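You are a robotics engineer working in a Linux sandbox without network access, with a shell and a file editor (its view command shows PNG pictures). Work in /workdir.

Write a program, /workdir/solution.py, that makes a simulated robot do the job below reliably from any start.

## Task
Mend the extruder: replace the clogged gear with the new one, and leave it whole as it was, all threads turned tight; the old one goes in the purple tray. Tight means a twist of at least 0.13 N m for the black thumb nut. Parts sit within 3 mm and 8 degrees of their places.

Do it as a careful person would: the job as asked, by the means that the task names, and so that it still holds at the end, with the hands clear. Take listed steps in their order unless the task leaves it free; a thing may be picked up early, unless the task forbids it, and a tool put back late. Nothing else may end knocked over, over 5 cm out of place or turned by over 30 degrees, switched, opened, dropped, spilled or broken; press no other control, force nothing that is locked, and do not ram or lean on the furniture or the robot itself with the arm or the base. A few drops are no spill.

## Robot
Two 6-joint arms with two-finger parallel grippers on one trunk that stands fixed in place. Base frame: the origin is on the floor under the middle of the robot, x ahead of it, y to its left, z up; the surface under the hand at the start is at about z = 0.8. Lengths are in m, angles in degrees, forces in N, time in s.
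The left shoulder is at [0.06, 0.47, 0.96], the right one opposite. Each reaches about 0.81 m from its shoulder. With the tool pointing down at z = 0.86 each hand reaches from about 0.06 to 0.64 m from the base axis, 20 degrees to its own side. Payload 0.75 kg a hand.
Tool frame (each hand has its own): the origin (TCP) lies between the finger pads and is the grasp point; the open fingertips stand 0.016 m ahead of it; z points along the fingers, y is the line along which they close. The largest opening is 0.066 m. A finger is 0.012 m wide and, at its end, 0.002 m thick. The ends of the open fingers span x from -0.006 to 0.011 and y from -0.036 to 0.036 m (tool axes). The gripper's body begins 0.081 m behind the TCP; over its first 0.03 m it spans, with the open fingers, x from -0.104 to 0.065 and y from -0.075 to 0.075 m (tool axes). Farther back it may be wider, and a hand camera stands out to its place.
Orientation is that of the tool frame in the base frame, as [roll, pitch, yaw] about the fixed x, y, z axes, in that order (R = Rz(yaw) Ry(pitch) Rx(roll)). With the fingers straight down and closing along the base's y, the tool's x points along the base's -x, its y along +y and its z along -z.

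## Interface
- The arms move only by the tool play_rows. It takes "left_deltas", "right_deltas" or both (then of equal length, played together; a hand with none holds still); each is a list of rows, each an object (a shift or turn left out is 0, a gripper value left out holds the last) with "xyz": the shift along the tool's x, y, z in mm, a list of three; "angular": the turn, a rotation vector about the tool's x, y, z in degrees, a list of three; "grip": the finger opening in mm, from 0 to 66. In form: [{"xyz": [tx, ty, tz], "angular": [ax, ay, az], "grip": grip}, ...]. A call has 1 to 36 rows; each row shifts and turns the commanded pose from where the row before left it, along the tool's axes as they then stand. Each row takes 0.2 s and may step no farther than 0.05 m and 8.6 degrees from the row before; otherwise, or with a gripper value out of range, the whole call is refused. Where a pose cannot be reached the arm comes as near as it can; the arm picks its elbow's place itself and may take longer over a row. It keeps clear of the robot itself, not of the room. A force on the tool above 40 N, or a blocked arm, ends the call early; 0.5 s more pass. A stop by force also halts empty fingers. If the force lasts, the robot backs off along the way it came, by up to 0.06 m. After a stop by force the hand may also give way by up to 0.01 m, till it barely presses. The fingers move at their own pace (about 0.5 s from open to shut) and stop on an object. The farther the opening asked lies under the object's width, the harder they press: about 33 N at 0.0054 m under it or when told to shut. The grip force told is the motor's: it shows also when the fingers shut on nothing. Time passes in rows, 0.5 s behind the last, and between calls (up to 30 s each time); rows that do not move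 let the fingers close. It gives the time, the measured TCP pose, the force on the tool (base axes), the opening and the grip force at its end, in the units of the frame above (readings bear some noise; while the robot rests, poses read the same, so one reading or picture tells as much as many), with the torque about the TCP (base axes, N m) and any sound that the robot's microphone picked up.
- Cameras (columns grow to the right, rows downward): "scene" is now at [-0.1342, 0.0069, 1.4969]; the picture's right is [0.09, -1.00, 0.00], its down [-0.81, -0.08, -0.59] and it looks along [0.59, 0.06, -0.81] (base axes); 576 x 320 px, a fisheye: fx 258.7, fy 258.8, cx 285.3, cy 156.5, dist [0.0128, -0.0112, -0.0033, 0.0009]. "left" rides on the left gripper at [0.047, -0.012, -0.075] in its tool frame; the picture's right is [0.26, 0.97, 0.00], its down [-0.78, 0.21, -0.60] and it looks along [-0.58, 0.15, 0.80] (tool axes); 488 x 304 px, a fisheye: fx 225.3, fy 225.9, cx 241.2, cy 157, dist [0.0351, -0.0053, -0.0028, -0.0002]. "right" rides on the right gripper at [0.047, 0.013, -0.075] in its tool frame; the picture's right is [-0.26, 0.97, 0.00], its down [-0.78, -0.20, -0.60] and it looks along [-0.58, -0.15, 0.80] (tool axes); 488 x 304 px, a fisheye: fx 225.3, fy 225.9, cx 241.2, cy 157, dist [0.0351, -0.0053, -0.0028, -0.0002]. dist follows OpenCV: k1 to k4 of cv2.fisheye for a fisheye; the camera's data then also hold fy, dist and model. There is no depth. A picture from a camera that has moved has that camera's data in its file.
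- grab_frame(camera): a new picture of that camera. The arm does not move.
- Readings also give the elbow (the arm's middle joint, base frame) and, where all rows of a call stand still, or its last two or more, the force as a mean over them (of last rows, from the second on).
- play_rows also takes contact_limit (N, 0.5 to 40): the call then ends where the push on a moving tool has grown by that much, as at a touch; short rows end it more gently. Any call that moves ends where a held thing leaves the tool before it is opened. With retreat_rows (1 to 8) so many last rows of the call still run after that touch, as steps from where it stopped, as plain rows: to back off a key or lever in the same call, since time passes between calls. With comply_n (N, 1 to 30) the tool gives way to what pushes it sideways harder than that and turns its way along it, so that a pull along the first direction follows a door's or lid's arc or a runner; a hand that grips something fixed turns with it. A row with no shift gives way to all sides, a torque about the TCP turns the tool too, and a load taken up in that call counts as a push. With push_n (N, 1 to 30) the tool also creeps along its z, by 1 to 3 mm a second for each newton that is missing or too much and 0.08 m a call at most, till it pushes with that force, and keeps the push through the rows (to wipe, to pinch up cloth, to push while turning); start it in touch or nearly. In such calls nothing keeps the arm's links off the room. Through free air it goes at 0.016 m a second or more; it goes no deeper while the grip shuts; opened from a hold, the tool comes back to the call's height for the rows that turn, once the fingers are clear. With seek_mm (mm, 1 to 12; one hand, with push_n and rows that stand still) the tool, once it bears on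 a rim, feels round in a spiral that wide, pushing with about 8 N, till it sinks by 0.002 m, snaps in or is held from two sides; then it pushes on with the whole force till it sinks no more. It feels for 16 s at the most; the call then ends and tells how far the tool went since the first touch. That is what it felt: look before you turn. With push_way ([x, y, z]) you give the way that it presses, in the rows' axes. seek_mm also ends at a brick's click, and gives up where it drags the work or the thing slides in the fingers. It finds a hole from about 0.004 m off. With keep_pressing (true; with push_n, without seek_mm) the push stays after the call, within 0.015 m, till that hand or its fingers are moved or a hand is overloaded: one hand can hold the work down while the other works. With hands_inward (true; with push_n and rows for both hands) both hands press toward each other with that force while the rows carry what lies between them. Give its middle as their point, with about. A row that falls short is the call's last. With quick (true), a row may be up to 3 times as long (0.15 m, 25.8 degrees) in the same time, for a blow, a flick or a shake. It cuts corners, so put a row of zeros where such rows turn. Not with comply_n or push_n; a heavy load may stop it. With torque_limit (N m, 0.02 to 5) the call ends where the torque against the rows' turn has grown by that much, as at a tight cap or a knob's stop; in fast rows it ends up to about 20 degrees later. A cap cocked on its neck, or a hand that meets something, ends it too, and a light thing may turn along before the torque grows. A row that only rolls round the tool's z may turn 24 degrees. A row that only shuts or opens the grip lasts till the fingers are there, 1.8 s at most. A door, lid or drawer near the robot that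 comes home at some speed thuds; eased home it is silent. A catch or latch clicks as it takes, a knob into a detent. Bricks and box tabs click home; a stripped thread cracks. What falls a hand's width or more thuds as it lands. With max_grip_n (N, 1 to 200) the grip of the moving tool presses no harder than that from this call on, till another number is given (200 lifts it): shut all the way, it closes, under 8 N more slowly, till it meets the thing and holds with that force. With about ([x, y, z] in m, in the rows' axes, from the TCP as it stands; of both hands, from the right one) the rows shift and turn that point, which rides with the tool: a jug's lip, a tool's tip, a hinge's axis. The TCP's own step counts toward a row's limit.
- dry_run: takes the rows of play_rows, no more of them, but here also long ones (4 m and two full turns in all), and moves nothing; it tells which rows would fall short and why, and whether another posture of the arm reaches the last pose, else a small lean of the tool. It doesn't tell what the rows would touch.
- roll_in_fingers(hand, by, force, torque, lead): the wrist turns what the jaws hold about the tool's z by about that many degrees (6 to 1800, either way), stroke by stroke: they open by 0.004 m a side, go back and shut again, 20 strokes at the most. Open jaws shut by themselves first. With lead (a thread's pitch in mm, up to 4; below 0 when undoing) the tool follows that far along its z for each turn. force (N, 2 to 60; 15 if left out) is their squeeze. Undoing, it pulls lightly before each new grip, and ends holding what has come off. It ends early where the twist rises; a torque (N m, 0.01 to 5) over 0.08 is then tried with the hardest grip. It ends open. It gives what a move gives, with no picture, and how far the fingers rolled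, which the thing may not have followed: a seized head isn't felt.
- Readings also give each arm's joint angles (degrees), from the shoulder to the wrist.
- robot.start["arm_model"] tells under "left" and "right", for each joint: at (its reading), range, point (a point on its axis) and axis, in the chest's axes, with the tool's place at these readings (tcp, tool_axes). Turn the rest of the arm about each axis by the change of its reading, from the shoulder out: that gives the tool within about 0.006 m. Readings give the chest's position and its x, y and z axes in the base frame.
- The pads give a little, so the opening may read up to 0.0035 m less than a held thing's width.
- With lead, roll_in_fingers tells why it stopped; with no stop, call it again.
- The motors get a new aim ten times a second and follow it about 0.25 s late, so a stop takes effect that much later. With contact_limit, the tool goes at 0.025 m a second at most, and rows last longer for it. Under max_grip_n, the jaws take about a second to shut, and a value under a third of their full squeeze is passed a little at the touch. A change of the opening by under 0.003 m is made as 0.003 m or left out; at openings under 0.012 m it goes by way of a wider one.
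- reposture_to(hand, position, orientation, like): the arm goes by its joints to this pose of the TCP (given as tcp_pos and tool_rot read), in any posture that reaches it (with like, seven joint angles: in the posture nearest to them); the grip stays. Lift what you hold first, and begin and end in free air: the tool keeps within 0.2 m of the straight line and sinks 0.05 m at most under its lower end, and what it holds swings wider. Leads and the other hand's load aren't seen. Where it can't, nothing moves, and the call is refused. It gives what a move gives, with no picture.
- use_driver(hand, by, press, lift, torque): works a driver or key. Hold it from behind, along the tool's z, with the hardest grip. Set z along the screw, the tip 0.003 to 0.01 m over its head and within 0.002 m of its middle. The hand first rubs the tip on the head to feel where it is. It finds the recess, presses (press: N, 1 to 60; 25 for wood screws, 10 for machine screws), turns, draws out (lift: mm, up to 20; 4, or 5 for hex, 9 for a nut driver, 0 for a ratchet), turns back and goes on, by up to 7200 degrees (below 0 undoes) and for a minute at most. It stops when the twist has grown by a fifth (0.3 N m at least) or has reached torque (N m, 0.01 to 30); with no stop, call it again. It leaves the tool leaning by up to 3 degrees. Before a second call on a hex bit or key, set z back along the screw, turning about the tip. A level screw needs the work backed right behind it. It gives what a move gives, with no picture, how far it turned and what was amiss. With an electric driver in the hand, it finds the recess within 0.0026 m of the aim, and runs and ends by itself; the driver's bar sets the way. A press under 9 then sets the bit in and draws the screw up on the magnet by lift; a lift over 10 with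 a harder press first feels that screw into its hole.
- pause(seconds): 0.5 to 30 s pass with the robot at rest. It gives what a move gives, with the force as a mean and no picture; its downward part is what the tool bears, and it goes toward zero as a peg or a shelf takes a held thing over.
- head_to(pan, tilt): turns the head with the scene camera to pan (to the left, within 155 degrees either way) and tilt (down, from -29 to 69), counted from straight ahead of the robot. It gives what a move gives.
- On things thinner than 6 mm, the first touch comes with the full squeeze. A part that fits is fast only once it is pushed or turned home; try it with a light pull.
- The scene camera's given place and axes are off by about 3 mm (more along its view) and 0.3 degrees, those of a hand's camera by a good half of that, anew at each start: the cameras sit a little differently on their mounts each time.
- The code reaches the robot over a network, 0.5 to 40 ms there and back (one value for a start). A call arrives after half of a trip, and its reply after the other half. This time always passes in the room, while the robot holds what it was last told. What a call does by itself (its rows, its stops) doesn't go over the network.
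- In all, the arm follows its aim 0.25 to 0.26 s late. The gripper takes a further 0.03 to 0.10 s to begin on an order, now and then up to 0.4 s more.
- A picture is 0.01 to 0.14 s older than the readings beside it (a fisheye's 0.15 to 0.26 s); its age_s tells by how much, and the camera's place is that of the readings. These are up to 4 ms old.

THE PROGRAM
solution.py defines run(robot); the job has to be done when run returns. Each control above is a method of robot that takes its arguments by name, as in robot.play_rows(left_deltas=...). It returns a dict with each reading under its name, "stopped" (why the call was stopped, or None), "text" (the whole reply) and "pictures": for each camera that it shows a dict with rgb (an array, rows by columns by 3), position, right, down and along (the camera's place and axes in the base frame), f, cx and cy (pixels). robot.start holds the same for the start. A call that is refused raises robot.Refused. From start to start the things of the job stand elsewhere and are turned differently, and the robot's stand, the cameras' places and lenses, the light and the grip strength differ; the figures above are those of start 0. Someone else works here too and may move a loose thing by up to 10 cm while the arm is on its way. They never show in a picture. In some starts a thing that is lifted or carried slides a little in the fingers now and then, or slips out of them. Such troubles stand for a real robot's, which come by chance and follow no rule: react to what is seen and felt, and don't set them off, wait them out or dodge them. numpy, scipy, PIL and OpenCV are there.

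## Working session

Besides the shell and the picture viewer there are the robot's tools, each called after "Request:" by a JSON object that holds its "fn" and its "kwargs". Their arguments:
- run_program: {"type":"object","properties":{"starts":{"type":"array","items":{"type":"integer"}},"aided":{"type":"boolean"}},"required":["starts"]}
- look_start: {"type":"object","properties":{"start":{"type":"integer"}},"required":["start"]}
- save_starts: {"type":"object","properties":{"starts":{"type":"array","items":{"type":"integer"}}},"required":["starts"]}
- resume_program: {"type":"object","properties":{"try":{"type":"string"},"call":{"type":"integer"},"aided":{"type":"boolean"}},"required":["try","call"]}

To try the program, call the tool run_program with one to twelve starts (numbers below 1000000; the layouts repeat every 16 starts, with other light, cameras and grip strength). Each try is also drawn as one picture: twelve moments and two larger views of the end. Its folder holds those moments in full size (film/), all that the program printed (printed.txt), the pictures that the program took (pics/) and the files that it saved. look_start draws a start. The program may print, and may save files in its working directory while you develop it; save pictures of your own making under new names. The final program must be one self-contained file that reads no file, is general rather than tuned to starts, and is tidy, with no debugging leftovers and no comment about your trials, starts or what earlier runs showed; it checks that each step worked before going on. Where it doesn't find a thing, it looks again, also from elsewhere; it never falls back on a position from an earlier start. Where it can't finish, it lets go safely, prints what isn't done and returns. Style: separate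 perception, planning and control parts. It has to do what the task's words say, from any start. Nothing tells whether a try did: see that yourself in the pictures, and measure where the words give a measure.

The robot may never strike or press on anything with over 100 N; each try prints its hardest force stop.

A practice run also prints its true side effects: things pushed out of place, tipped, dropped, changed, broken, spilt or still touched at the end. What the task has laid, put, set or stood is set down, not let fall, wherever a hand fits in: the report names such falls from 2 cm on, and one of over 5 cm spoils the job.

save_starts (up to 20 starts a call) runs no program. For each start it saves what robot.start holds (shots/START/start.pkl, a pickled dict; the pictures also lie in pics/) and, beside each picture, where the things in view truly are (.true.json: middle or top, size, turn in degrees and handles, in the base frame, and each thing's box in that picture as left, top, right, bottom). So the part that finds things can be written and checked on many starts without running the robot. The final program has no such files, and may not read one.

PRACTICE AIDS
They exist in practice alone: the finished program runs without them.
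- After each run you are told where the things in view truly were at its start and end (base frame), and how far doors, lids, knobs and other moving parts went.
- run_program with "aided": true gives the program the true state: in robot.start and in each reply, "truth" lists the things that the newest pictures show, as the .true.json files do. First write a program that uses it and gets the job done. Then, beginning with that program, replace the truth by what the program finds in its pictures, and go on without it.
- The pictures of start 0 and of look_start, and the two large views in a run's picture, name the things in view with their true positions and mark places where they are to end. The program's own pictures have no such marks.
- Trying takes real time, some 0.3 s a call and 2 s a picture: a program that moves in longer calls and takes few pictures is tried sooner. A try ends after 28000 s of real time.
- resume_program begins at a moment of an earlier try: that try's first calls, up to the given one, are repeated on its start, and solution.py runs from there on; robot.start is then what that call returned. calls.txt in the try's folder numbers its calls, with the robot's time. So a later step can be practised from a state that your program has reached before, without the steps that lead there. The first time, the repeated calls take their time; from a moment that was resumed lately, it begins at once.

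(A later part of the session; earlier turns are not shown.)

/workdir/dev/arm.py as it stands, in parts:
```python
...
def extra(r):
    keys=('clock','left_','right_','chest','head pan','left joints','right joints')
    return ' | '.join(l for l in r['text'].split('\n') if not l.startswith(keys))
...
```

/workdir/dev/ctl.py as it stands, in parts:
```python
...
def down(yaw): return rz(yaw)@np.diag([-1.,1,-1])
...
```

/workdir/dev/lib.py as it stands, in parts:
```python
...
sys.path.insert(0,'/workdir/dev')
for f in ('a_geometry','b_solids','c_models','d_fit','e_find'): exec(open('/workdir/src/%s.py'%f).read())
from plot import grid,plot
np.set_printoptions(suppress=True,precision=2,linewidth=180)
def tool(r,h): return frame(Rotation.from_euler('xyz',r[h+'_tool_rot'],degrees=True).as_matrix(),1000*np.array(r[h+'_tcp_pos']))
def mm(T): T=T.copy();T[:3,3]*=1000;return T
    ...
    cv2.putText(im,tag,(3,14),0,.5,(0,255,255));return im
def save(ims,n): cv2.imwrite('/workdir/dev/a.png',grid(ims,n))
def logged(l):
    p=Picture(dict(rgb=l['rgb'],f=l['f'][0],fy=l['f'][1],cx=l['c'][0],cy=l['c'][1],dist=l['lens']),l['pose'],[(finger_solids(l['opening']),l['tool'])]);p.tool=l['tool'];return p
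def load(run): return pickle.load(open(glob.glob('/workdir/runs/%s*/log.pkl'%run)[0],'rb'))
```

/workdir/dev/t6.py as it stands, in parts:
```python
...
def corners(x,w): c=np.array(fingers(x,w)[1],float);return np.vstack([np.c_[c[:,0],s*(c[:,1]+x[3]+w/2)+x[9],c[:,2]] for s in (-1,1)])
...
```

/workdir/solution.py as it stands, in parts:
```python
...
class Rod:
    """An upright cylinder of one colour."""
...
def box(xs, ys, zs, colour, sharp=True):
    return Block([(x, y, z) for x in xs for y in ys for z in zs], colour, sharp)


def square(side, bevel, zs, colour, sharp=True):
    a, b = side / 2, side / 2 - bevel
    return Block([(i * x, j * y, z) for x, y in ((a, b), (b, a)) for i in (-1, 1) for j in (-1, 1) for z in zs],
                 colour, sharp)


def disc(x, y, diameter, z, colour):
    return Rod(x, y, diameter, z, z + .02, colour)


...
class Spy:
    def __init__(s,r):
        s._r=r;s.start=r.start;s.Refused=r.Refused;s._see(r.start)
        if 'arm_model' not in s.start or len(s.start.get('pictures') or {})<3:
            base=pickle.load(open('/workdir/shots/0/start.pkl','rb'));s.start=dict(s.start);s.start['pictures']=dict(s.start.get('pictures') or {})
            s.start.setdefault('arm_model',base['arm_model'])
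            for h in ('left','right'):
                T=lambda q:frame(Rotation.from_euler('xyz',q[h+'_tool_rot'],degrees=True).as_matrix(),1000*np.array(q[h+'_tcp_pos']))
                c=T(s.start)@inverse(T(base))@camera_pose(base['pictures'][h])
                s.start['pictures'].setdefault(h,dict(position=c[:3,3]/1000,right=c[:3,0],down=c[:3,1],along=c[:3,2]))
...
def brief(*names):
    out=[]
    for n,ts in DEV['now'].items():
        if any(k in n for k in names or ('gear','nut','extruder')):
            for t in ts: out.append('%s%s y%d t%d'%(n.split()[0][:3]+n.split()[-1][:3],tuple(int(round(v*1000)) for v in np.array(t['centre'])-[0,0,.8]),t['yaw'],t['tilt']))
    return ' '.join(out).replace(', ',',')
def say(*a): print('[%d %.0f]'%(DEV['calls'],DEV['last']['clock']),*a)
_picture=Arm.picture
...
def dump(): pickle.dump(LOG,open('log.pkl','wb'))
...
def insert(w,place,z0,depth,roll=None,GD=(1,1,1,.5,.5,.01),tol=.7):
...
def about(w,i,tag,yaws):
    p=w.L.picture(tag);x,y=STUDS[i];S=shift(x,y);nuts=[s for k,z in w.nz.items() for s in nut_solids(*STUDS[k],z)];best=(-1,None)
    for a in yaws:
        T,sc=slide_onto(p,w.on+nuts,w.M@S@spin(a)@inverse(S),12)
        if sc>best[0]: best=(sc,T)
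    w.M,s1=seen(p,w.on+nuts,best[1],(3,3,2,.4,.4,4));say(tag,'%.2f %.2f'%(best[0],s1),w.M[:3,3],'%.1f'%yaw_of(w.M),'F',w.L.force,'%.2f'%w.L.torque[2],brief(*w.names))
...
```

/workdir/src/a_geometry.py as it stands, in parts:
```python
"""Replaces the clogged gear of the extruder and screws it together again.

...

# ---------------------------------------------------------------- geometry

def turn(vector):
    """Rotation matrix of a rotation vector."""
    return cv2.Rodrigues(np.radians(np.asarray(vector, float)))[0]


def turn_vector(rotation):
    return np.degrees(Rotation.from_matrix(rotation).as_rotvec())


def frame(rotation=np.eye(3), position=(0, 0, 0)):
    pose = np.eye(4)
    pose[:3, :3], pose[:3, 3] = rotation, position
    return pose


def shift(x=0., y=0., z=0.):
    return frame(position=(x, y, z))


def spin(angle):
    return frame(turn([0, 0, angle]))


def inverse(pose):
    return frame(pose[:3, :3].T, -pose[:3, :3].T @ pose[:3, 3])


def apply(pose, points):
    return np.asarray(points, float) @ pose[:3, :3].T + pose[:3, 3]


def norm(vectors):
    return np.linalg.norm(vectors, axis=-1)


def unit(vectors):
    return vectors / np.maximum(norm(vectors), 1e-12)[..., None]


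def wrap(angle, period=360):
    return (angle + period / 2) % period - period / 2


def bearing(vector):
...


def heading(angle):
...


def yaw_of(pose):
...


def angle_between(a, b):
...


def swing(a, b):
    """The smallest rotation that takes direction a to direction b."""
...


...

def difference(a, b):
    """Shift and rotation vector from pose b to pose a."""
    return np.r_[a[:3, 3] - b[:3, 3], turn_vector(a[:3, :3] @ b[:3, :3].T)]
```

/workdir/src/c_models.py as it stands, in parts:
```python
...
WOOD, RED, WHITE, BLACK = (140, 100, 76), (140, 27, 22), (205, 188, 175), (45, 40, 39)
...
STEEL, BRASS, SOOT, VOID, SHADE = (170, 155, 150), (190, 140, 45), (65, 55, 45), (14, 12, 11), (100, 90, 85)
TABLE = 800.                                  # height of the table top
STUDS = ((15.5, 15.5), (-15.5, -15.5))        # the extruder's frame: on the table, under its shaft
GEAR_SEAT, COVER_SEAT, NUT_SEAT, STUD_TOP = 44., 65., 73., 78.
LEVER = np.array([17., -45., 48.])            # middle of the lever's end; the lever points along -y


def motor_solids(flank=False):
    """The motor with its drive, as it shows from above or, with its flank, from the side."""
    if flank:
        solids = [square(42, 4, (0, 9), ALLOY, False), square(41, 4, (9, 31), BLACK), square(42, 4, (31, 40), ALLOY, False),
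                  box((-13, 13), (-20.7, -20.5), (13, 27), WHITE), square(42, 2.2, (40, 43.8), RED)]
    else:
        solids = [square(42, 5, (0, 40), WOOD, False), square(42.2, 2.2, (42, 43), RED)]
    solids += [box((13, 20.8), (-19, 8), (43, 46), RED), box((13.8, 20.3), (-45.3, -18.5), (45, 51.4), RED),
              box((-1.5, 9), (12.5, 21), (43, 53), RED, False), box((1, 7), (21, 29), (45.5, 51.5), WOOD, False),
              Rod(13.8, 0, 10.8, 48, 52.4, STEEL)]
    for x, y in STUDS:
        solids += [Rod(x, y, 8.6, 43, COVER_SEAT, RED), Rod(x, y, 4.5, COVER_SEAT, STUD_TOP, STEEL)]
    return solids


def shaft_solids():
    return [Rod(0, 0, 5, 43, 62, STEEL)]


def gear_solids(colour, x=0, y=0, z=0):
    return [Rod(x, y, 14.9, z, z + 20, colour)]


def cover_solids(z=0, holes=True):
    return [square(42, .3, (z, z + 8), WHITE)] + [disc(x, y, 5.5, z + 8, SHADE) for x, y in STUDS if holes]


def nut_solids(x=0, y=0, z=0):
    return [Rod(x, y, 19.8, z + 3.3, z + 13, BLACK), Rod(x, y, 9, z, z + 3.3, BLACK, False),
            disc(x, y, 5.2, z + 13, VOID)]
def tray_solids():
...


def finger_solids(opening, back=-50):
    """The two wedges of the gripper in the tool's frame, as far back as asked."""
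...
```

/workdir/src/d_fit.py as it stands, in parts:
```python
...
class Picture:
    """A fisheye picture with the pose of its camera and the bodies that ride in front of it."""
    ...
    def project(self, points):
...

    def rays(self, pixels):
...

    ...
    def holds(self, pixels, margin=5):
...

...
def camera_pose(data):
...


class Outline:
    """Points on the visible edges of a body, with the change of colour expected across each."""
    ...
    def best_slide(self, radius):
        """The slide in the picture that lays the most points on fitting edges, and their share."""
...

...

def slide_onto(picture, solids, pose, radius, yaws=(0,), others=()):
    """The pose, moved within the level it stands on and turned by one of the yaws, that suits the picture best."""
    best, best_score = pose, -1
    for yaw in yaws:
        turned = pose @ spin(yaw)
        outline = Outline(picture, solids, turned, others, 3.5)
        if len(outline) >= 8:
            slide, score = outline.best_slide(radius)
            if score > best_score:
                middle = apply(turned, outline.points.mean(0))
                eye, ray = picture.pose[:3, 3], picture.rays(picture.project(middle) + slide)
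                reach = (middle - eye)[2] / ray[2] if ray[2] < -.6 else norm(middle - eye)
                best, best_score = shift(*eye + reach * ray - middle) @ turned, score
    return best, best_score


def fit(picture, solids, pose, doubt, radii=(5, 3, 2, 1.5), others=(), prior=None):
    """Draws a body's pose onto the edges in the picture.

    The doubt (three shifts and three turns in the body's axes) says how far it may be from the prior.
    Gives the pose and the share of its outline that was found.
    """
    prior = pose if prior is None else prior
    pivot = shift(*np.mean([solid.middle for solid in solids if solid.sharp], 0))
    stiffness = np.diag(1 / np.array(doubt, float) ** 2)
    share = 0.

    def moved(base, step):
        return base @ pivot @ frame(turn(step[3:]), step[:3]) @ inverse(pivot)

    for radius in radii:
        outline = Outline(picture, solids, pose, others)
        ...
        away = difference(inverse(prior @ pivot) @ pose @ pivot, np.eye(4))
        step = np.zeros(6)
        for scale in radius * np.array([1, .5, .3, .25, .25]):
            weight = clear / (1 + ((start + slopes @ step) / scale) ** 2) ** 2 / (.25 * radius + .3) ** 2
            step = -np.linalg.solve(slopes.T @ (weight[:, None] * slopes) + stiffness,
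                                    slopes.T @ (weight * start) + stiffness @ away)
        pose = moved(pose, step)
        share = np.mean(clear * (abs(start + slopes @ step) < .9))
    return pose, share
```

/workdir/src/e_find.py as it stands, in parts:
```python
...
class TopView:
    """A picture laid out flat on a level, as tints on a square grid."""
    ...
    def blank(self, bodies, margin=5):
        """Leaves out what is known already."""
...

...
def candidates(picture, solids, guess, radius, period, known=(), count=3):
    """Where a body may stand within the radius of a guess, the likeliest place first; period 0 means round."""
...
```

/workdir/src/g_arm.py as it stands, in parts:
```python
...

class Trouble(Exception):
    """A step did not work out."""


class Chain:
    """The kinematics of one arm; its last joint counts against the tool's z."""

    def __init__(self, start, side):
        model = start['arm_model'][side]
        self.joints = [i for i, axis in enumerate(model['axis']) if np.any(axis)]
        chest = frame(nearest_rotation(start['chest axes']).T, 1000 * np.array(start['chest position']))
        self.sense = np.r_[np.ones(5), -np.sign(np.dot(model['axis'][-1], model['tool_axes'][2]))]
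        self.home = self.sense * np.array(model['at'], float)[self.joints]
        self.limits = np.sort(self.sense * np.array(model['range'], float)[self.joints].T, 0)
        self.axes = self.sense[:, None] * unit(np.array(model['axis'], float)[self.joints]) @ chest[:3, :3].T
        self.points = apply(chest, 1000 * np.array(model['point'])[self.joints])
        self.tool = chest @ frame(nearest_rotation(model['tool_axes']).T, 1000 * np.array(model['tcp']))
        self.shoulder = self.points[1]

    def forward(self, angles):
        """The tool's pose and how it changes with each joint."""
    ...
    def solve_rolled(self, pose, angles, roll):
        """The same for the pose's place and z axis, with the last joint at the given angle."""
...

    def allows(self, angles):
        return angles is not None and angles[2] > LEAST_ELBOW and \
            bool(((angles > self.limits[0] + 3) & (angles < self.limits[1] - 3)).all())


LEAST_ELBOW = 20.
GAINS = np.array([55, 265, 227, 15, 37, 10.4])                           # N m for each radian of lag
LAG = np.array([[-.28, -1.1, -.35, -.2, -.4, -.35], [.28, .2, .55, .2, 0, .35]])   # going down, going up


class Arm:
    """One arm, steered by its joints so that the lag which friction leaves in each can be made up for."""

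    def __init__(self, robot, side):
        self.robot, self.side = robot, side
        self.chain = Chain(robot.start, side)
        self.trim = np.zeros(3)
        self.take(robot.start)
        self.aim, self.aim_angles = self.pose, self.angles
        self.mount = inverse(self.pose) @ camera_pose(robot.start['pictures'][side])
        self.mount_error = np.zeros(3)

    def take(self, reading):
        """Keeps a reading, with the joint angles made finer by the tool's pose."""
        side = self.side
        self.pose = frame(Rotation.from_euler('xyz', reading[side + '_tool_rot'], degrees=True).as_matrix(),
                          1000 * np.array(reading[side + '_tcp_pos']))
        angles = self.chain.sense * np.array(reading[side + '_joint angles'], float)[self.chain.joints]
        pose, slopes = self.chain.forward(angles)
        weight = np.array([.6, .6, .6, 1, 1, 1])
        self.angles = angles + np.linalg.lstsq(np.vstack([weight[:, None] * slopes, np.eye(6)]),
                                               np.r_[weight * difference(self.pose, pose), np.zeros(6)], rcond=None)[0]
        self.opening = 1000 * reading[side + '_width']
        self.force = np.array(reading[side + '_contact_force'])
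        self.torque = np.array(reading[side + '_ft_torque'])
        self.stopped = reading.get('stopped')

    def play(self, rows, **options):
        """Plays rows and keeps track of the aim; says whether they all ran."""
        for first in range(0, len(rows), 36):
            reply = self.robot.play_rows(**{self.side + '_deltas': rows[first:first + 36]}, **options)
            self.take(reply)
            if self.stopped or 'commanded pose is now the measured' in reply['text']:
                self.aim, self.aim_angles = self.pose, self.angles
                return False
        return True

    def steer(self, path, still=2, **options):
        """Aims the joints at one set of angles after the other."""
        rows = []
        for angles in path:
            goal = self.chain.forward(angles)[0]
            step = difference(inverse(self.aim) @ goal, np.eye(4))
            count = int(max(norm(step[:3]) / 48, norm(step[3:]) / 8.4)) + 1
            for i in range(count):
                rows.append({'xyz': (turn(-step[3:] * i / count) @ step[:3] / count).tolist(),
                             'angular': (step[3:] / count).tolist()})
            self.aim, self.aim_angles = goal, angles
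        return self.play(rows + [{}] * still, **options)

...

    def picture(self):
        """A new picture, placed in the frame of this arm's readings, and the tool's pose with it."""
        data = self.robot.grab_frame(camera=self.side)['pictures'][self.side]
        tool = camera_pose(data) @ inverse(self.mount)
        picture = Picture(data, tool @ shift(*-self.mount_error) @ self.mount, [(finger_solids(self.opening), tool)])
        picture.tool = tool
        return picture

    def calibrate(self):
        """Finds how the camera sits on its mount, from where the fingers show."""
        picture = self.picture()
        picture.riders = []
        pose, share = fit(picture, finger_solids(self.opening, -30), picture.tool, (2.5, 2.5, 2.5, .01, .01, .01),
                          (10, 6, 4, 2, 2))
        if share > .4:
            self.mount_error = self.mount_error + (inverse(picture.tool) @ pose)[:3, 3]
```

View /workdir/dev/a.png

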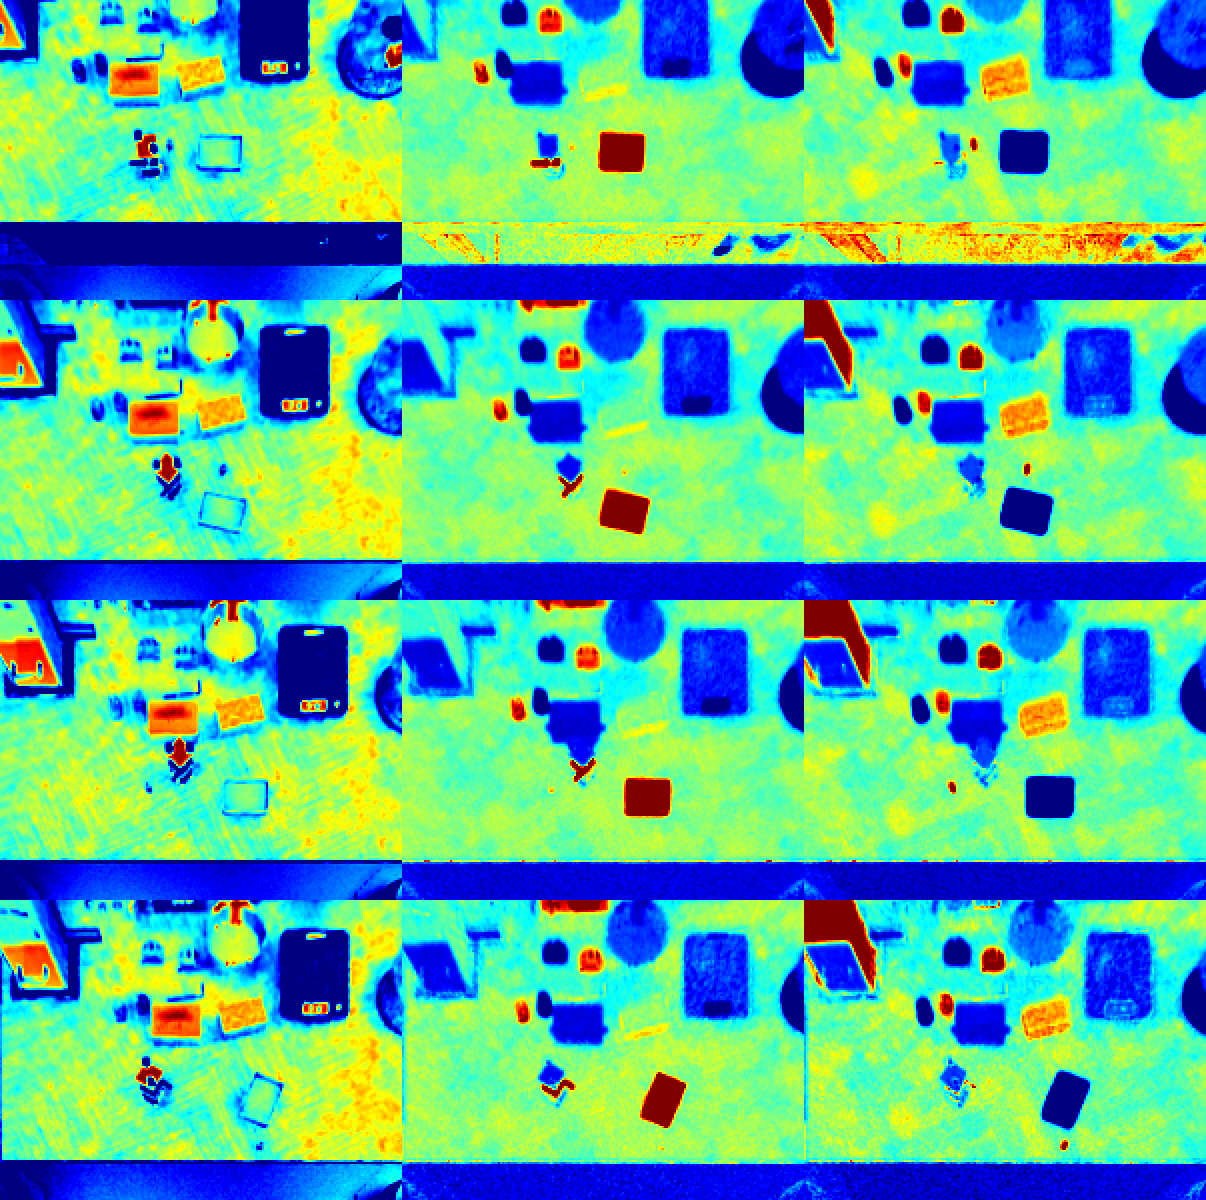

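```bash
cd /workdir; cp -r src src_ctx3; git init -q . 2>/dev/null; mv src/g_arm.py src/h_arm.py
python3 - <<'E'
import re
p='/workdir/src/c_models.py';s=open(p).read()
s=s.replace('''GEAR_SEAT, COVER_SEAT, NUT_SEAT, STUD_TOP = 44., 65., 73., 78.
LEVER = np.array([17., -45., 48.])            # middle of the lever's end; the lever points along -y
''','''GEAR_SEAT, SHAFT_TOP, COVER_SEAT, NUT_SEAT, STUD_TOP = 44., 62., 65., 73., 78.
THREAD_START, PITCH = 77.5, .8
LEVER_X = 17.                                 # the lever points along -y
TRAY_FLOOR = 4.
''')
s=s.replace('''              box((-1.5, 9), (12.5, 21), (43, 53), RED, False), box((1, 7), (21, 29), (45.5, 51.5), WOOD, False),
              Rod(13.8, 0, 10.8, 48, 52.4, STEEL)]''','''               box((-1.5, 9), (12.5, 21), (43, 53), RED, False), box((1, 7), (21, 29), (45.5, 51.5), WOOD, False),
               Rod(13.8, 0, 10.8, 48, 52.4, STEEL), Rod(0, 0, 5, 43, SHAFT_TOP, STEEL)]''')
s=s.replace('''def shaft_solids():
    return [Rod(0, 0, 5, 43, 62, STEEL)]


def gear_solids(colour, x=0, y=0, z=0):
    return [Rod(x, y, 14.9, z, z + 20, colour)]


def cover_solids(z=0, holes=True):
    return [square(42, .3, (z, z + 8), WHITE)] + [disc(x, y, 5.5, z + 8, SHADE) for x, y in STUDS if holes]


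def nut_solids(x=0, y=0, z=0):
''','''def gear_solids(z, colour):
    return [Rod(0, 0, 14.9, z, z + 20, colour)]


def cover_solids(z):
    return [square(42, .3, (z, z + 8), WHITE)] + [disc(x, y, 5.5, z + 8, SHADE) for x, y in STUDS]


def nut_solids(z, x=0, y=0):
''')
open(p,'w').write(s)
p='/workdir/src/d_fit.py';s=open(p).read()
a=s.index('def slide_onto');b=s.index('def fit(')
s=s[:a]+'''def slide_onto(picture, solids, guesses, radius, others=()):
    """The guessed pose that suits the picture best, slid by up to so many pixels."""
    best, best_score = guesses[0], -1
    for guess in guesses:
        outline = Outline(picture, solids, guess, others, 3.5)
        if len(outline) >= 8:
            slide, score = outline.best_slide(radius)
            if score > best_score:
                middle = apply(guess, outline.points.mean(0))
                eye, ray = picture.pose[:3, 3], picture.rays(picture.project(middle) + slide)
                reach = (middle - eye)[2] / ray[2] if ray[2] < -.6 else norm(middle - eye)
                best, best_score = shift(*eye + reach * ray - middle) @ guess, score
    return best


'''+s[b:]
s=s.replace('def fit(picture, solids, pose, doubt, radii=(5, 3, 2, 1.5), others=(), prior=None):','def fit(picture, solids, pose, doubt, others=(), radii=(5, 3, 2, 1.5)):')
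s=s.replace('says how far it may be from the prior.','says how far off the given pose may be.')
s=s.replace("    prior = pose if prior is None else prior\n","    prior = pose\n")
s+='''

def track(picture, solids, pose, doubt, others=(), guesses=None, radius=30):
    """Fits a body where it was; if that is not convincing, also from the best of some guesses."""
    near = fit(picture, solids, pose, doubt, others)
    if near[1] > .75:
        return near
    start = slide_onto(picture, solids, guesses or [pose], radius, others)
    return max(near, fit(picture, solids, start, doubt, others), key=lambda found: found[1])
'''
s=s.replace('return pose, share\n\n\n\n\ndef track','return pose, share\n\n\ndef track').replace('\n\n\n\ndef track','\n\n\ndef track')
open(p,'w').write(s.rstrip('\n')+'\n\n\n')
p='/workdir/src/e_find.py';s=open(p).read();open(p,'w').write(s.rstrip('\n')+'\n\n\n')
p='/workdir/src/a_geometry.py';s=open(p).read()
s=s.replace('''# ---------------------------------------------------------------- geometry
''','''class Trouble(Exception):
    """A step did not work out."""


class Missing(Trouble):
    """A thing is not where it was thought to be."""

    def __init__(self, thing):
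        super().__init__('the %s is not where it was' % thing.name)
        self.thing = thing


# ---------------------------------------------------------------- geometry
''')
s=s.replace('''def difference(a, b):''','''def about(pose, point, angle):
    """The pose, turned about its own upright axis through one of its points."""
    return pose @ shift(*point) @ spin(angle) @ inverse(shift(*point))


def hand(yaw, lean=0.):
    """A tool that points down, or leans its tip towards the yaw; its camera looks that way."""
    return spin(yaw) @ frame(turn([0, -lean, 0]) @ np.diag([-1., 1, -1]))


def grid(xs, ys):
    return np.stack(np.meshgrid(xs, ys, indexing='ij'), -1)


def difference(a, b):''')
open(p,'w').write(s)
E
cat > src/f_bench.py <<'E'
# ---------------------------------------------------------------- perception: what is where

CLOSE_DOUBT, ROUGH_DOUBT = (3, 3, 2, .4, .4, 3), (6, 6, 3, .6, .6, 5)
LEAST_SHARE, LEAST_LIKENESS = .45, .55
PAD_DEPTH = 13.                               # how far ahead of the TCP the pads press


class Thing:
    """Something on the table. After a turn by its period it looks the same; period 0 means round."""

    def __init__(self, name, solids, period):
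        self.name, self.solids, self.period, self.pose = name, solids, period, None


class Part(Thing):
    """A part that goes on a pin of the extruder. It has a pose while it is loose, and a level while on its pin."""

    def __init__(self, name, shape, period, pin, seat, entry, pinch, width, opening, sides):
        super().__init__(name, shape(0, 0, 0), period)
        self.shape, self.pin, self.seat, self.entry = shape, pin, seat, entry
        self.pinch, self.width, self.opening, self.sides = pinch, width, opening, sides
        self.level = seat

    def grasp(self, side, lean=0.):
        """Its pose in the frame of a tool that takes it with this yaw and lean."""
        across, height = self.pinch
        return inverse(shift(z=height) @ hand(side, lean) @ shift(-across, 0, -PAD_DEPTH))


class Extruder:
    """The motor with the parts that are on it."""
    name, period = 'extruder', 360

    def __init__(self, parts):
        self.parts, self.pose = parts, None

    def shape(self, flank=False, but=None):
        mounted = [part for part in self.parts if part.level is not None and part is not but]
        return motor_solids(flank) + [solid for part in mounted for solid in part.shape(part.level, *part.pin)]

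    solids = property(shape)


def make_nut(name, stud):
    return Part(name, nut_solids, 0, stud, NUT_SEAT, THREAD_START, (.7, 7.5), 18.5, 35, ())


def make_gear(name, colour):
    return Part(name, lambda z, x, y: gear_solids(z, colour), 0, (0, 0), GEAR_SEAT, SHAFT_TOP, (2, 16), 13.3, 26, (45, 225))


def make_cover():
    return Part('cover', lambda z, x, y: cover_solids(z), 180, (0, 0), COVER_SEAT, STUD_TOP, (2.5, 5.5), 41.2, 56, (90, 180, 0, 270))


class Ground:
    """A map of the table: how far each place is from the clutter and from the edge."""
    CELL, CLUTTER_HEIGHT = 5., 45.

    def __init__(self, picture, known):
        view = TopView(picture, (450, 0), 550, TABLE, self.CELL)
        view.blank(known, 8)
        nearest = ndimage.distance_transform_edt(~view.seen, return_distances=False, return_indices=True)
        wood = (abs(cv2.blur(view.tints, (2, 2))) < (.21, .13, .11)).all(-1)[tuple(nearest)]
        patches = ndimage.label(ndimage.binary_opening(wood & picture.holds(picture.project(view.points)), iterations=2))[0]
        top = patches == np.bincount(patches[patches > 0]).argmax()
        table = cv2.fillConvexPoly(np.zeros(top.shape, np.uint8), cv2.convexHull(cv2.findNonZero(top.astype(np.uint8))), 1) > 0
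        self.corner = view.points[0, 0, :2]
        self.edge = self.CELL * ndimage.distance_transform_edt(table)
        self.clutter = self.CELL * ndimage.distance_transform_edt(wood | (self.edge < 15))

    def read(self, layer, points):
        cells = np.clip(np.round((points[..., :2] - self.corner) / self.CELL).astype(int), 0, len(layer) - 1)
        return layer[cells[..., 0], cells[..., 1]]

    def to_edge(self, points):
        return self.read(self.edge, points)

    def to_clutter(self, points):
        return np.hypot(self.read(self.clutter, points), np.maximum(points[..., 2] - TABLE - self.CLUTTER_HEIGHT, 0))


class Bench:
    """All that is known about the things of the job."""

    def __init__(self):
        self.nuts = [make_nut('first nut', STUDS[0]), make_nut('second nut', STUDS[1])]
        self.cover, self.old_gear, self.new_gear = make_cover(), make_gear('old gear', SOOT), make_gear('new gear', BRASS)
        self.new_gear.level = None
        self.extruder = Extruder([self.old_gear, self.new_gear, self.cover, *self.nuts])
        self.tray = Thing('tray', tray_solids(), 180)
        self.ground = None

    def things(self, but=()):
        return [thing for thing in (self.extruder, self.tray, *self.extruder.parts)
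                if thing.pose is not None and thing not in but]

    def bodies(self, but=()):
        return [(thing.solids, thing.pose) for thing in self.things(but)]

    def place_of(self, part):
        return part.pose if part.level is None else self.extruder.pose @ shift(*part.pin, part.level)

    def standing(self, spot, yaw=0.):
        """A pose on the table, which is as high and as tilted as the extruder's foot is seen."""
        foot = self.extruder.pose
        return shift(*(spot[:2] - foot[:2, 3])) @ foot @ spin(yaw - yaw_of(foot))

    def gap(self, points, but=()):
        """How far the points are from the clutter and from the things."""
        gaps = self.ground.to_clutter(points)
        for solids, pose in self.bodies(but):
            local = apply(inverse(pose), points)
            for solid in solids:
                outside = np.maximum(solid.corners.min(0) - local, local - solid.corners.max(0))
                gaps = np.minimum(gaps, norm(np.maximum(outside, 0)))
        return gaps

    def survey(self, picture):
        """Finds the things in a picture from the head; says whether the extruder and the tray were in it."""
        middle = shift(380, 0, TABLE)
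        for thing in (self.extruder, self.tray, self.new_gear):
            solids = thing.shape(flank=True) if thing is self.extruder else thing.solids
            thing.pose = None
            for pose, likeness in candidates(picture, solids, middle, 400, thing.period, self.bodies(), 5):
                if thing.pose is None and likeness > LEAST_LIKENESS and pose[0, 3] < 620:
                    thing.pose = pose
        if self.extruder.pose is None or self.tray.pose is None:
            return False
        self.ground = Ground(picture, self.bodies())
        return True

    def sees(self, picture, thing, doubt=CLOSE_DOUBT, guesses=None):
        """Follows a thing from where it was; says whether it is still about there."""
        if guesses is None:
            guesses = [thing.pose @ spin(yaw) for yaw in ((0, -6, 6, -12, 12) if thing.period else (0,))]
        doubt = (*doubt[:5], doubt[5] if thing.period else .01)
        pose, share = track(picture, thing.solids, thing.pose, doubt, self.bodies(but=[thing]), guesses)
        if share > LEAST_SHARE:
            thing.pose = pose
        return share > LEAST_SHARE

    def see(self, picture, thing, doubt=CLOSE_DOUBT, guesses=None):
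        if not self.sees(picture, thing, doubt, guesses):
            raise Missing(thing)

    def level_on_pin(self, picture, part, guess):
        """How high a part sits on its pin; None if it is not there."""
        rest = [(self.extruder.shape(but=part), self.extruder.pose)]
        start = self.extruder.pose @ shift(*part.pin, guess)
        pose, share = fit(picture, part.solids, start, (.7, .7, 3, .01, .01, .01), rest)
        return (inverse(self.extruder.pose) @ pose)[2, 3] if share > LEAST_SHARE else None

    def search(self, picture, thing, centre, radius):
        """Looks for a thing anywhere within a circle; says whether it is found."""
        for other in self.things(but=[thing]):
            if picture.holds(picture.project(other.pose[:3, 3])):
                self.sees(picture, other, ROUGH_DOUBT)
        before = thing.pose
        for pose, likeness in candidates(picture, thing.solids, self.standing(centre), radius, thing.period,
                                         self.bodies(but=[thing])):
            if likeness > LEAST_LIKENESS and norm(pose[:2, 3] - centre[:2]) < radius + 20:
                thing.pose = pose
                if thing.period == 180 and before is not None:
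                    thing.pose = pose @ spin(180 * round(wrap(yaw_of(before) - yaw_of(pose)) / 180))
                if self.sees(picture, thing, ROUGH_DOUBT):
                    return True
        thing.pose = before
        return False


E
cat > src/g_plan.py <<'E'
# ---------------------------------------------------------------- planning

WRIST, SPAN = 200., 585.                      # from the wrist to the TCP, and at most from the shoulder to the wrist
EASY_REACH = 520.                             # so far from the shoulder the work is done
CRUISE = TABLE + 130                          # with the TCP so high, hand and load clear everything
MOST_ROLL, MOST_LEAN = 165., 36
LEVER_WAY = ((130, 110, 60), (100, 75, 72), (75, 68, 74), (62, 60, 74), (48, 56, 74), (39, 53.5, 74), (39, 53.5, 74))


def outward(shoulder, pose):
    return bearing(pose[:3, 3] - shoulder)


def distance(shoulder, pose):
    return norm(pose[:2, 3] - shoulder[:2])


def roll_for(shoulder, tool):
    return wrap(yaw_of(tool @ hand(0)) - outward(shoulder, tool))


def in_reach(shoulder, tool):
    return norm(apply(tool, (0, 0, -WRIST)) - shoulder) <= SPAN


def leaned(shoulder, tool):
    """The tool's pose, leaned outward as far as it takes to reach it."""
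    axis = np.r_[heading(outward(shoulder, tool) - 90), 0]
    for lean in range(0, 70, 2):
        pose = frame(turn(lean * axis) @ tool[:3, :3], tool[:3, 3])
        if in_reach(shoulder, pose):
            break
    return pose


def raised(shoulder, tool):
    """The tool's pose, drawn back along its axis to the cruising height."""
    return leaned(shoulder, tool @ shift(z=max(CRUISE - tool[2, 3], 0) / tool[2, 2]))


def overview(shoulder, spot, roll=0., height=190.):
    """A pose from which the hand's camera has the table round a spot in view."""
    yaw = bearing(spot[:2] - shoulder[:2]) + roll
    return leaned(shoulder, shift(*(spot[:2] - 45 * heading(yaw)), TABLE + height) @ hand(yaw))


def hand_points(opening):
    """Points on the fingers, the gripper's body, its cameras and the line of sight, in the tool's frame."""
    fingers = [finger.corners for back in (5, -15, -40, -65) for finger in finger_solids(opening, back)]
    body = [(x, y, -81) for x in (-22, 22) for y in np.linspace(-75, 75, 9)]
    cameras = [(x, y, z) for x, z in ((45, -81), (65, -81), (65, -110), (-60, -90), (-104, -96), (-114, -117))
               for y in (-24, 0, 24)]
    return np.vstack([*fingers, body, cameras, np.linspace((47, 0, -75), (8, 0, 0), 6)])


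def least_lean(shoulder, part, places, side):
    """The least lean with which the part can be held at all the places; None if it is out of reach."""
    for lean in range(0, MOST_LEAN + 1, 3):
        if all(in_reach(shoulder, place @ inverse(part.grasp(side, lean))) for place in places):
            return lean
    return None


def side_on_pin(shoulder, bench, part):
    """The yaw against the extruder at which the fingers have room to take a part off its pin or put it on."""
    rolls = [abs(roll_for(shoulder, bench.extruder.pose @ hand(side))) for side in part.sides]
    return min(zip(part.sides, rolls), key=lambda option: (option[1] > MOST_ROLL - 15, part.sides.index(option[0])))[0]


def best_grasp(shoulder, bench, part):
    """The side and the lean that leave the hand the most room to take a loose part; None if it is out of reach."""
    out = outward(shoulder, part.pose) - yaw_of(part.pose)
    points, options = hand_points(part.opening), []
    for rank, side in enumerate(part.sides if part.period else out + np.arange(-150, 151, 15)):
        roll, lean = wrap(side - out), least_lean(shoulder, part, [part.pose], side)
        if lean is None or abs(roll) > MOST_ROLL:
            continue
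        tool = part.pose @ inverse(part.grasp(side, lean))
        swept = np.vstack([apply(tool @ shift(z=-back), points) for back in (0, 25, 50, 80)])
        cost = lean - 2 * min(bench.gap(swept, but=[part]).min(), 22) + .02 * abs(roll)
        if part.period:
            cost += 2 * rank + 100 * (abs(roll_for(shoulder, bench.extruder.pose @ hand(side))) > MOST_ROLL)
        options.append((cost, side, lean))
    return min(options)[1:] if options else None


def free_spot(bench, shoulders, near, radius):
    """A spot for a part of this radius that is near the given one, well clear of all else and within each reach."""
    spots = grid(np.arange(150, 600, 10.), np.arange(-450, 451, 10.)).reshape(-1, 2)
    points = np.c_[spots, np.full(len(spots), TABLE + 5)]
    room = np.minimum(bench.gap(points), bench.ground.to_edge(points) + 10) - radius
    cost = norm(spots - near[:2]) + 3 * np.maximum(65 - room, 0) + 1000 * (room < 30)
    cost += 20 * np.maximum(105 + radius - norm(spots - bench.extruder.pose[:2, 3]), 0)
    for shoulder in shoulders:
        cost += 20 * np.maximum(abs(norm(spots - shoulder[:2]) - EASY_REACH + 100) - 100, 0)
    return spots[cost.argmin()]


def spot_in_tray(shoulder, tray):
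    """The spot on the tray's floor that is nearest to the arm and still leaves the fingers room."""
    towards = apply(inverse(tray), shoulder)[:2]
    share = np.clip((distance(shoulder, tray) - EASY_REACH) / 60, 0, 1)
    return apply(tray, (*(share * np.clip(25 * unit(towards), (-22, -8), (22, 8))), TRAY_FLOOR))


def slide_room(bench, poses):
    """The least gap that the extruder keeps in these poses."""
    outline = [(x, y, 5) for x in (-21, 0, 21) for y in (-21, 0, 21)] + [(LEVER_X, -45, 45), (4, 29, 45)]
    points = np.vstack([apply(pose, outline) for pose in poses])
    return min(bench.gap(points, but=[bench.extruder]).min(), bench.ground.to_edge(points).min() - 10)


def slid(pose, way, count=8):
    return [shift(*(share * way)) @ pose for share in np.linspace(0, 1, count + 1)[1:]]


def nearer_nut(shoulder, bench):
    return min(bench.nuts, key=lambda nut: distance(shoulder, bench.place_of(nut)))


def working_place(shoulder, bench):
    """The nearest pose of the extruder, turned as it is, that is in easy reach and has a free way to it."""
    pose, options = bench.extruder.pose, []
    for way in grid(*[np.arange(-200, 201, 10.)] * 2).reshape(-1, 2):
        goal = shift(*way) @ pose
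        if EASY_REACH - 70 < distance(shoulder, goal) < EASY_REACH - 10:
            around = min(slide_room(bench, [goal]), 45)
            options.append((norm(way) - 2 * around - 10 * min(slide_room(bench, slid(pose, way)), 15), goal))
    if not options:
        raise Trouble('the extruder is out of reach')
    return min(options, key=lambda option: option[0])[1]


def lever_poses(extruder):
    """The way of the hand that holds the extruder by its lever."""
    return [extruder @ shift(LEVER_X, -back, z) @ hand(90, lean) for back, z, lean in LEVER_WAY]


def holding_place(worker, helper, bench, nut, yaw_error):
    """Where to slide the extruder by this nut, and how far to turn it there, so that the helper can hold its lever.

    The yaw error is how much the worker's readings turn what it sees.
    """
    pose, pivot = bench.extruder.pose, bench.place_of(nut)[:2, 3]
    corridor = np.vstack([apply(tool, hand_points(34)) for tool in lever_poses(np.eye(4))[::2]])
    options = []
    for way in grid(*[np.arange(-195, 196, 15.)] * 2).reshape(-1, 2):
        spot = pivot + way
        if not (330 < norm(spot - worker[:2]) < EASY_REACH + 5 and 520 < norm(spot - helper[:2]) < 735):
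            continue
        moved = shift(*way) @ pose
        for aside in (0, -12, 12):
            yaw = bearing(spot - helper[:2]) - 90 + aside
            angle = wrap(yaw + yaw_error - yaw_of(pose))
            true = shift(*spot, TABLE) @ spin(yaw) @ inverse(shift(*nut.pin))
            if distance(worker, true) > EASY_REACH + 5:
                continue
            swept = slid(pose, way) + [about(moved, nut.pin, share * angle) for share in np.linspace(0, 1, 10)]
            room = bench.gap(apply(true, corridor), but=[bench.extruder]).min()
            cost = norm(way) + 4 * abs(aside) - 12 * min(slide_room(bench, swept), 18) - 12 * min(room, 25)
            options.append((cost, moved, angle))
    if not options:
        raise Trouble('there is no place where both arms reach the extruder')
    return min(options, key=lambda option: option[0])[1:]


E
python3 - <<'E'
p='/workdir/src/h_arm.py';s=open(p).read()
s=s.replace('''class Trouble(Exception):
    """A step did not work out."""


''','''LEAST_ELBOW = 20.
GAINS = np.array([55, 265, 227, 15, 37, 10.4])                                      # N m for each radian of lag
LAG = np.array([[-.28, -1.1, -.35, -.2, -.4, -.35], [.28, .2, .55, .2, 0, .35]])    # going down, going up


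''')
a=s.index('LEAST_ELBOW = 20.',s.index('def allows'));b=s.index('class Arm:');s=s[:a]+s[b:]
s=s.replace('''        self.trim = np.zeros(3)
''','''        self.shoulder = self.chain.shoulder
        self.trim = np.zeros(3)
        self.load = 0.                        # the width of what the fingers hold
''')
s=s.replace('''        self.force = np.array(reading[side + '_contact_force'])
        self.torque = np.array(reading[side + '_ft_torque'])
        self.stopped = reading.get('stopped')
''','''        self.twist = reading[side + '_ft_torque'][2]
''')
s=s.replace('''    def play(self, rows, **options):
        """Plays rows and keeps track of the aim; says whether they all ran."""
        for first in range(0, len(rows), 36):
            reply = self.robot.play_rows(**{self.side + '_deltas': rows[first:first + 36]}, **options)
            self.take(reply)
            if self.stopped or 'commanded pose is now the measured' in reply['text']:
                self.aim, self.aim_angles = self.pose, self.angles
                return False
        return True

    def steer(self, path, still=2, **options):''','''    def has_lost_load(self):
        return self.opening < self.load - 5

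    def play(self, rows):
        for first in range(0, len(rows), 36):
            reply = self.robot.play_rows(**{self.side + '_deltas': rows[first:first + 36]})
            self.take(reply)
            if reply['stopped'] or 'commanded pose is now the measured' in reply['text']:
                self.aim = self.pose
                raise Trouble('the %s arm was stopped: %s' % (self.side, reply['stopped']))
        if self.has_lost_load():
            raise Trouble('the %s hand lost what it held' % self.side)

    def steer(self, path, still=2):''')
s=s.replace("self.aim, self.aim_angles = self.pose, self.angles\n","self.aim = self.pose\n")
a=s.index('            self.aim, self.aim_angles = goal, angles');b=s.index('    def picture(self)')
s=s[:a]+'''            self.aim = goal
        self.play(rows + [{}] * still)

    def follow(self, path, still=2):
        """Takes the joints along a path, each led by its lag."""
        last, lag, led = self.angles, LAG.mean(0), []
        for angles in path:
            lag = np.where(angles > last + .03, LAG[1], np.where(angles < last - .03, LAG[0], lag))
            last = np.where(abs(angles - last) > .03, angles, last)
            led.append(angles + lag)
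        self.steer(led, still)

    def angles_for(self, pose):
        angles = self.chain.solve_rolled(pose, self.angles, 0.)
        if angles is not None:
            angles[5] = wrap(-yaw_of(inverse(self.chain.forward(angles)[0]) @ pose))
        if not self.chain.allows(angles):
            raise Trouble('a place is out of the %s arm\\'s reach' % self.side)
        return angles

    def path_through(self, poses, step):
        """Joint angles along straight lines through the poses, with the last joint turning evenly."""
        begin, angles, path = self.pose, self.angles, []
        for pose in poses:
            roll = self.angles_for(pose)[5]
            way, lean = pose[:3, 3] - begin[:3, 3], turn_vector(swing(begin[:3, 2], pose[:3, 2]))
            count = int(max(norm(way) / step, norm(lean) / 6, abs(roll - angles[5]) / 6)) + 1
            for share, last in zip(np.arange(1, count + 1) / count, np.linspace(angles[5], roll, count + 1)[1:]):
                between = frame(turn(lean * share) @ begin[:3, :3], begin[:3, 3] + way * share)
                angles = self.chain.solve_rolled(between, angles, last)
                if angles is None:
                    raise Trouble('a way is out of the %s arm\\'s reach' % self.side)
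                path.append(angles)
            begin = pose
        return path

    def move(self, *poses, step=25., still=2):
        self.follow(self.path_through(poses, step), still)

    def land(self, pose, rise=9., free=True, still=3):
        """Comes down on a pose, each joint always from the same side, and learns what it still misses by."""
        goal = shift(*self.trim) @ pose
        aside = 2.5 * heading(outward(self.shoulder, pose) + 90)
        self.move(shift(*aside, rise) @ goal, still=0)
        self.move(shift(z=.65 * rise) @ goal, goal, step=3.5, still=still)
        miss = np.clip(pose[:3, 3] - self.pose[:3, 3], -3, 3) * [1, 1, free]
        self.trim = np.clip(self.trim + .75 * miss, -4, 4)

    def touch_down(self, pose, doubt):
        """Lowers the tool through a pose until something holds it up."""
        self.move(shift(z=doubt) @ pose, step=8)
        lag = self.pose[2, 3] - pose[2, 3] - doubt
        for z in np.arange(doubt - 3, -doubt - 10, -3):
            self.move(shift(z=z) @ pose, still=1)
            if self.pose[2, 3] - pose[2, 3] - z > lag + 2.5:
                return
        raise Trouble('nothing was there to set the part on')

    def roll(self, angle, still=2):
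        """Turns the last joint alone; with the tool down, positive is anticlockwise from above."""
        count = int(abs(angle) / 23.9) + 1
        self.aim = self.aim @ spin(-angle)
        self.play([{'angular': [0, 0, -angle / count]}] * count + [{}] * still)

    def press(self, force, still=1):
        """Bears down with about this force from where the arm stands, and with none sideways."""
        load = self.chain.forward(self.angles)[1][2] * -force * 180 / np.pi / 1000
        self.steer([self.angles + LAG.mean(0) + np.degrees(load / GAINS)], still)

    def open(self, opening):
        self.load = 0.
        if abs(opening - self.opening) > 3:
            self.play([{'grip': opening}])

    def shut_on(self, width):
        self.play([{'grip': 0}])
        if abs(self.opening - width) > 3.5:
            raise Trouble('the %s fingers shut on %.0f mm instead of %.0f' % (self.side, self.opening, width))
        self.load = width

'''+s[b:]
s=s.replace('''(2.5, 2.5, 2.5, .01, .01, .01),
                          (10, 6, 4, 2, 2))''','''(2.5, 2.5, 2.5, .01, .01, .01),
                          radii=(10, 6, 4, 2, 2))''')
open(p,'w').write(s)
E
cat > src/i_hand.py <<'E'
# ---------------------------------------------------------------- control: what a hand can do

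STROKE, SHORT_STROKE = 300., 55.
TIGHT_TWIST, LEAST_TWIST = .21, .16           # N m, beyond the wrist's own friction
NUDGES = [(0, 0), (0, 0)] + [1.1 * heading(angle) for angle in (0, 180, 90, 270)]


class Hand:
    """One arm at work on the bench, guided by its camera."""

    def __init__(self, arm, bench):
        self.arm, self.bench, self.shoulder = arm, bench, arm.shoulder
        self.part, self.grasp = None, None    # what it carries, and that part's pose in the tool's frame

    def rise(self):
        if self.arm.pose[2, 3] < CRUISE - 8:
            self.arm.move(raised(self.shoulder, self.arm.pose), step=15, still=0)

    def travel(self, pose, still=3):
        """Goes to a pose: straight if it is near, else by way of the cruising height."""
        arm = self.arm
        roll = arm.angles_for(pose)[5] - arm.angles[5]
        if norm((pose - arm.pose)[:2, 3]) > 35 or abs(roll) > 40:
            self.rise()
            if abs(roll) > 40:
                arm.roll(roll, still=0)
            arm.move(raised(self.shoulder, pose), pose, step=30, still=still)
        else:
            arm.move(pose, step=20, still=still)

    def park(self):
        self.rise()
        side = np.sign(self.shoulder[1])
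        self.travel(shift(310, 400 * side, 1080) @ hand(-16 * side), still=0)

    def look(self):
        """A new picture; the grasp on what is carried is measured in it."""
        picture = self.arm.picture()
        if self.part:
            doubt = (1, 1, 1, .5, .5, 1 if self.part.period else .01)
            pose, share = track(picture, self.part.solids, picture.tool @ self.grasp, doubt, self.bench.bodies(), radius=15)
            if share > LEAST_SHARE:
                self.grasp = inverse(picture.tool) @ pose
            picture.riders.append((self.part.solids, picture.tool @ self.grasp))
        return picture

    def find(self, thing):
        """Looks for a thing from above: round its last place, from several sides, then all over the table."""
        bench = self.bench
        last = (bench.extruder if thing.pose is None else thing).pose[:2, 3]
        sweep = sorted(grid((260, 440), (-300, -150, 0, 150, 300)).reshape(-1, 2), key=lambda spot: norm(spot - last))
        views = [(last, roll) for roll in (0, 110, -110)] + [(spot, 0) for spot in sweep]
        for spot, roll in views:
            if norm(spot - self.shoulder[:2]) < 740:
                self.travel(overview(self.shoulder, spot, roll))
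                picture = self.look()
                if thing.pose is not None and bench.sees(picture, thing, ROUGH_DOUBT):
                    return
                if bench.search(picture, thing, spot, 135):
                    return
        raise Trouble('the %s is nowhere to be found' % thing.name)

    def close_in(self, part, grasp, backs):
        """Brings the open fingers round a part, loose or on its pin, with a look at each distance."""
        arm, bench = self.arm, self.bench
        seen = part if part.level is None else bench.extruder

        def goal():
            return bench.place_of(part) @ inverse(grasp)

        arm.open(part.opening)
        for back in backs:
            self.travel(leaned(self.shoulder, goal() @ shift(z=-back)))
            bench.see(self.look(), seen, ROUGH_DOUBT)
        for _ in range(4):
            arm.land(goal())
            bench.see(self.look(), seen)
            if (abs((inverse(goal()) @ arm.pose)[:3, 3]) < (1.1, 2, 1.5)).all():
                return

    def grip(self, part):
        """Shuts the fingers on a part and counts it as carried."""
        grasp = inverse(self.arm.pose) @ self.bench.place_of(part)
        grasp[1, 3] = 0
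        self.arm.shut_on(part.width)
        self.part, self.grasp = part, grasp
        part.pose = part.level = None

    def let_go(self, opening):
        self.arm.press(0, still=0)
        self.arm.open(opening)
        self.part = None

    def pick_up(self, part):
        """Takes a loose part off the table."""
        choice = best_grasp(self.shoulder, self.bench, part)
        if choice is None:
            raise Trouble('the %s is out of reach' % part.name)
        self.close_in(part, part.grasp(*choice), (105, 40))
        self.grip(part)
        self.rise()

    def draw_off(self, part):
        """Draws the gripped part up off its pin; says whether it came off."""
        arm, extruder = self.arm, self.bench.extruder
        level, low = part.level, arm.pose
        self.grip(part)
        way = (part.entry - level + 7) * extruder.pose[:3, 2]
        arm.move(shift(*way) @ low, step=4, still=3)
        picture = self.look()
        self.bench.see(picture, extruder, ROUGH_DOUBT)
        if (inverse(extruder.pose) @ picture.tool @ self.grasp)[2, 3] > part.entry + 2.5:
            return True
        arm.move(low, step=4)
        self.let_go(part.opening)
        part.level = level
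        return False

    def take_off(self, part):
        """Takes the cover or a gear off the extruder."""
        self.close_in(part, part.grasp(side_on_pin(self.shoulder, self.bench, part)), (60,))
        if not self.draw_off(part):
            raise Trouble('the %s does not come off' % part.name)

    def set_down(self, tool, doubt):
        """Sets the carried part down where the tool has this pose, and draws back."""
        arm, part = self.arm, self.part
        self.travel(leaned(self.shoulder, shift(z=doubt + 20) @ tool), still=0)
        arm.touch_down(tool, doubt)
        place = arm.pose @ self.grasp
        self.let_go(part.opening)
        part.pose = frame(self.bench.standing(place[:2, 3], yaw_of(place))[:3, :3], place[:3, 3])
        arm.move(arm.pose @ shift(z=-35), step=10, still=3)

    def put_aside(self, near, shoulders=None):
        """Stands the carried part on a free spot of the table."""
        bench, part = self.bench, self.part
        spot = free_spot(bench, shoulders or [self.shoulder], near, part.width * .7)
        turned = bearing(spot - self.shoulder[:2]) - outward(self.shoulder, self.arm.pose)
        place = bench.standing(spot, yaw_of(self.arm.pose @ self.grasp) + turned)
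        self.set_down(place @ inverse(self.grasp), 5)
        bench.sees(self.look(), part, ROUGH_DOUBT)

    def put_in_tray(self):
        bench, part = self.bench, self.part
        self.find(bench.tray)
        spot = spot_in_tray(self.shoulder, bench.tray.pose)
        side = yaw_of(inverse(self.grasp) @ hand(0))
        tool = bench.standing(spot, bearing(spot - self.shoulder) - side) @ inverse(self.grasp)
        for _ in range(3):
            tool = leaned(self.shoulder, shift(*spot + (0, 0, 14) - apply(tool, self.grasp[:3, 3])) @ tool)
        self.set_down(shift(z=-14) @ tool, 12)

    def offer(self, part, side):
        """Brings the carried part just over its pin. Gives the tool's pose for a level, and the part's place."""
        arm, bench, extruder = self.arm, self.bench, self.bench.extruder
        yaw = 0 if part.period else side - yaw_of(inverse(self.grasp) @ hand(0))

        def at(level):
            return extruder.pose @ shift(*part.pin, level) @ spin(yaw) @ inverse(self.grasp)

        def place(doubt=CLOSE_DOUBT):
            picture = self.look()
            bench.see(picture, extruder, doubt)
            return (inverse(extruder.pose @ shift(*part.pin)) @ picture.tool @ self.grasp)[:3, 3]

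        self.travel(at(part.entry + 30))
        place(ROUGH_DOUBT)
        for _ in range(4):
            arm.land(at(part.entry + 4))
            if norm(place()[:2]) < 1.1:
                break
        return at, place

    def put_on(self, part):
        """Puts the carried cover or gear on its pin and pushes it home."""
        arm = self.arm
        at, place = self.offer(part, side_on_pin(self.shoulder, self.bench, part))
        for nudge in NUDGES:
            arm.land(shift(*nudge) @ at(part.entry - 4.5), rise=13.5, free=False)
            if place()[2] < part.entry - 2:
                break
            arm.move(shift(z=9) @ arm.pose, still=0)
        else:
            raise Trouble('the %s does not go on' % part.name)
        for beyond in (3, 6, 9):
            arm.move(at(part.seat - beyond), step=4, still=3)
            level = place()[2]
            if level < part.seat + 2:
                self.let_go(part.opening)
                part.level = part.seat
                return
        raise Trouble('the %s does not go home' % part.name)

    def side_for(self, roll):
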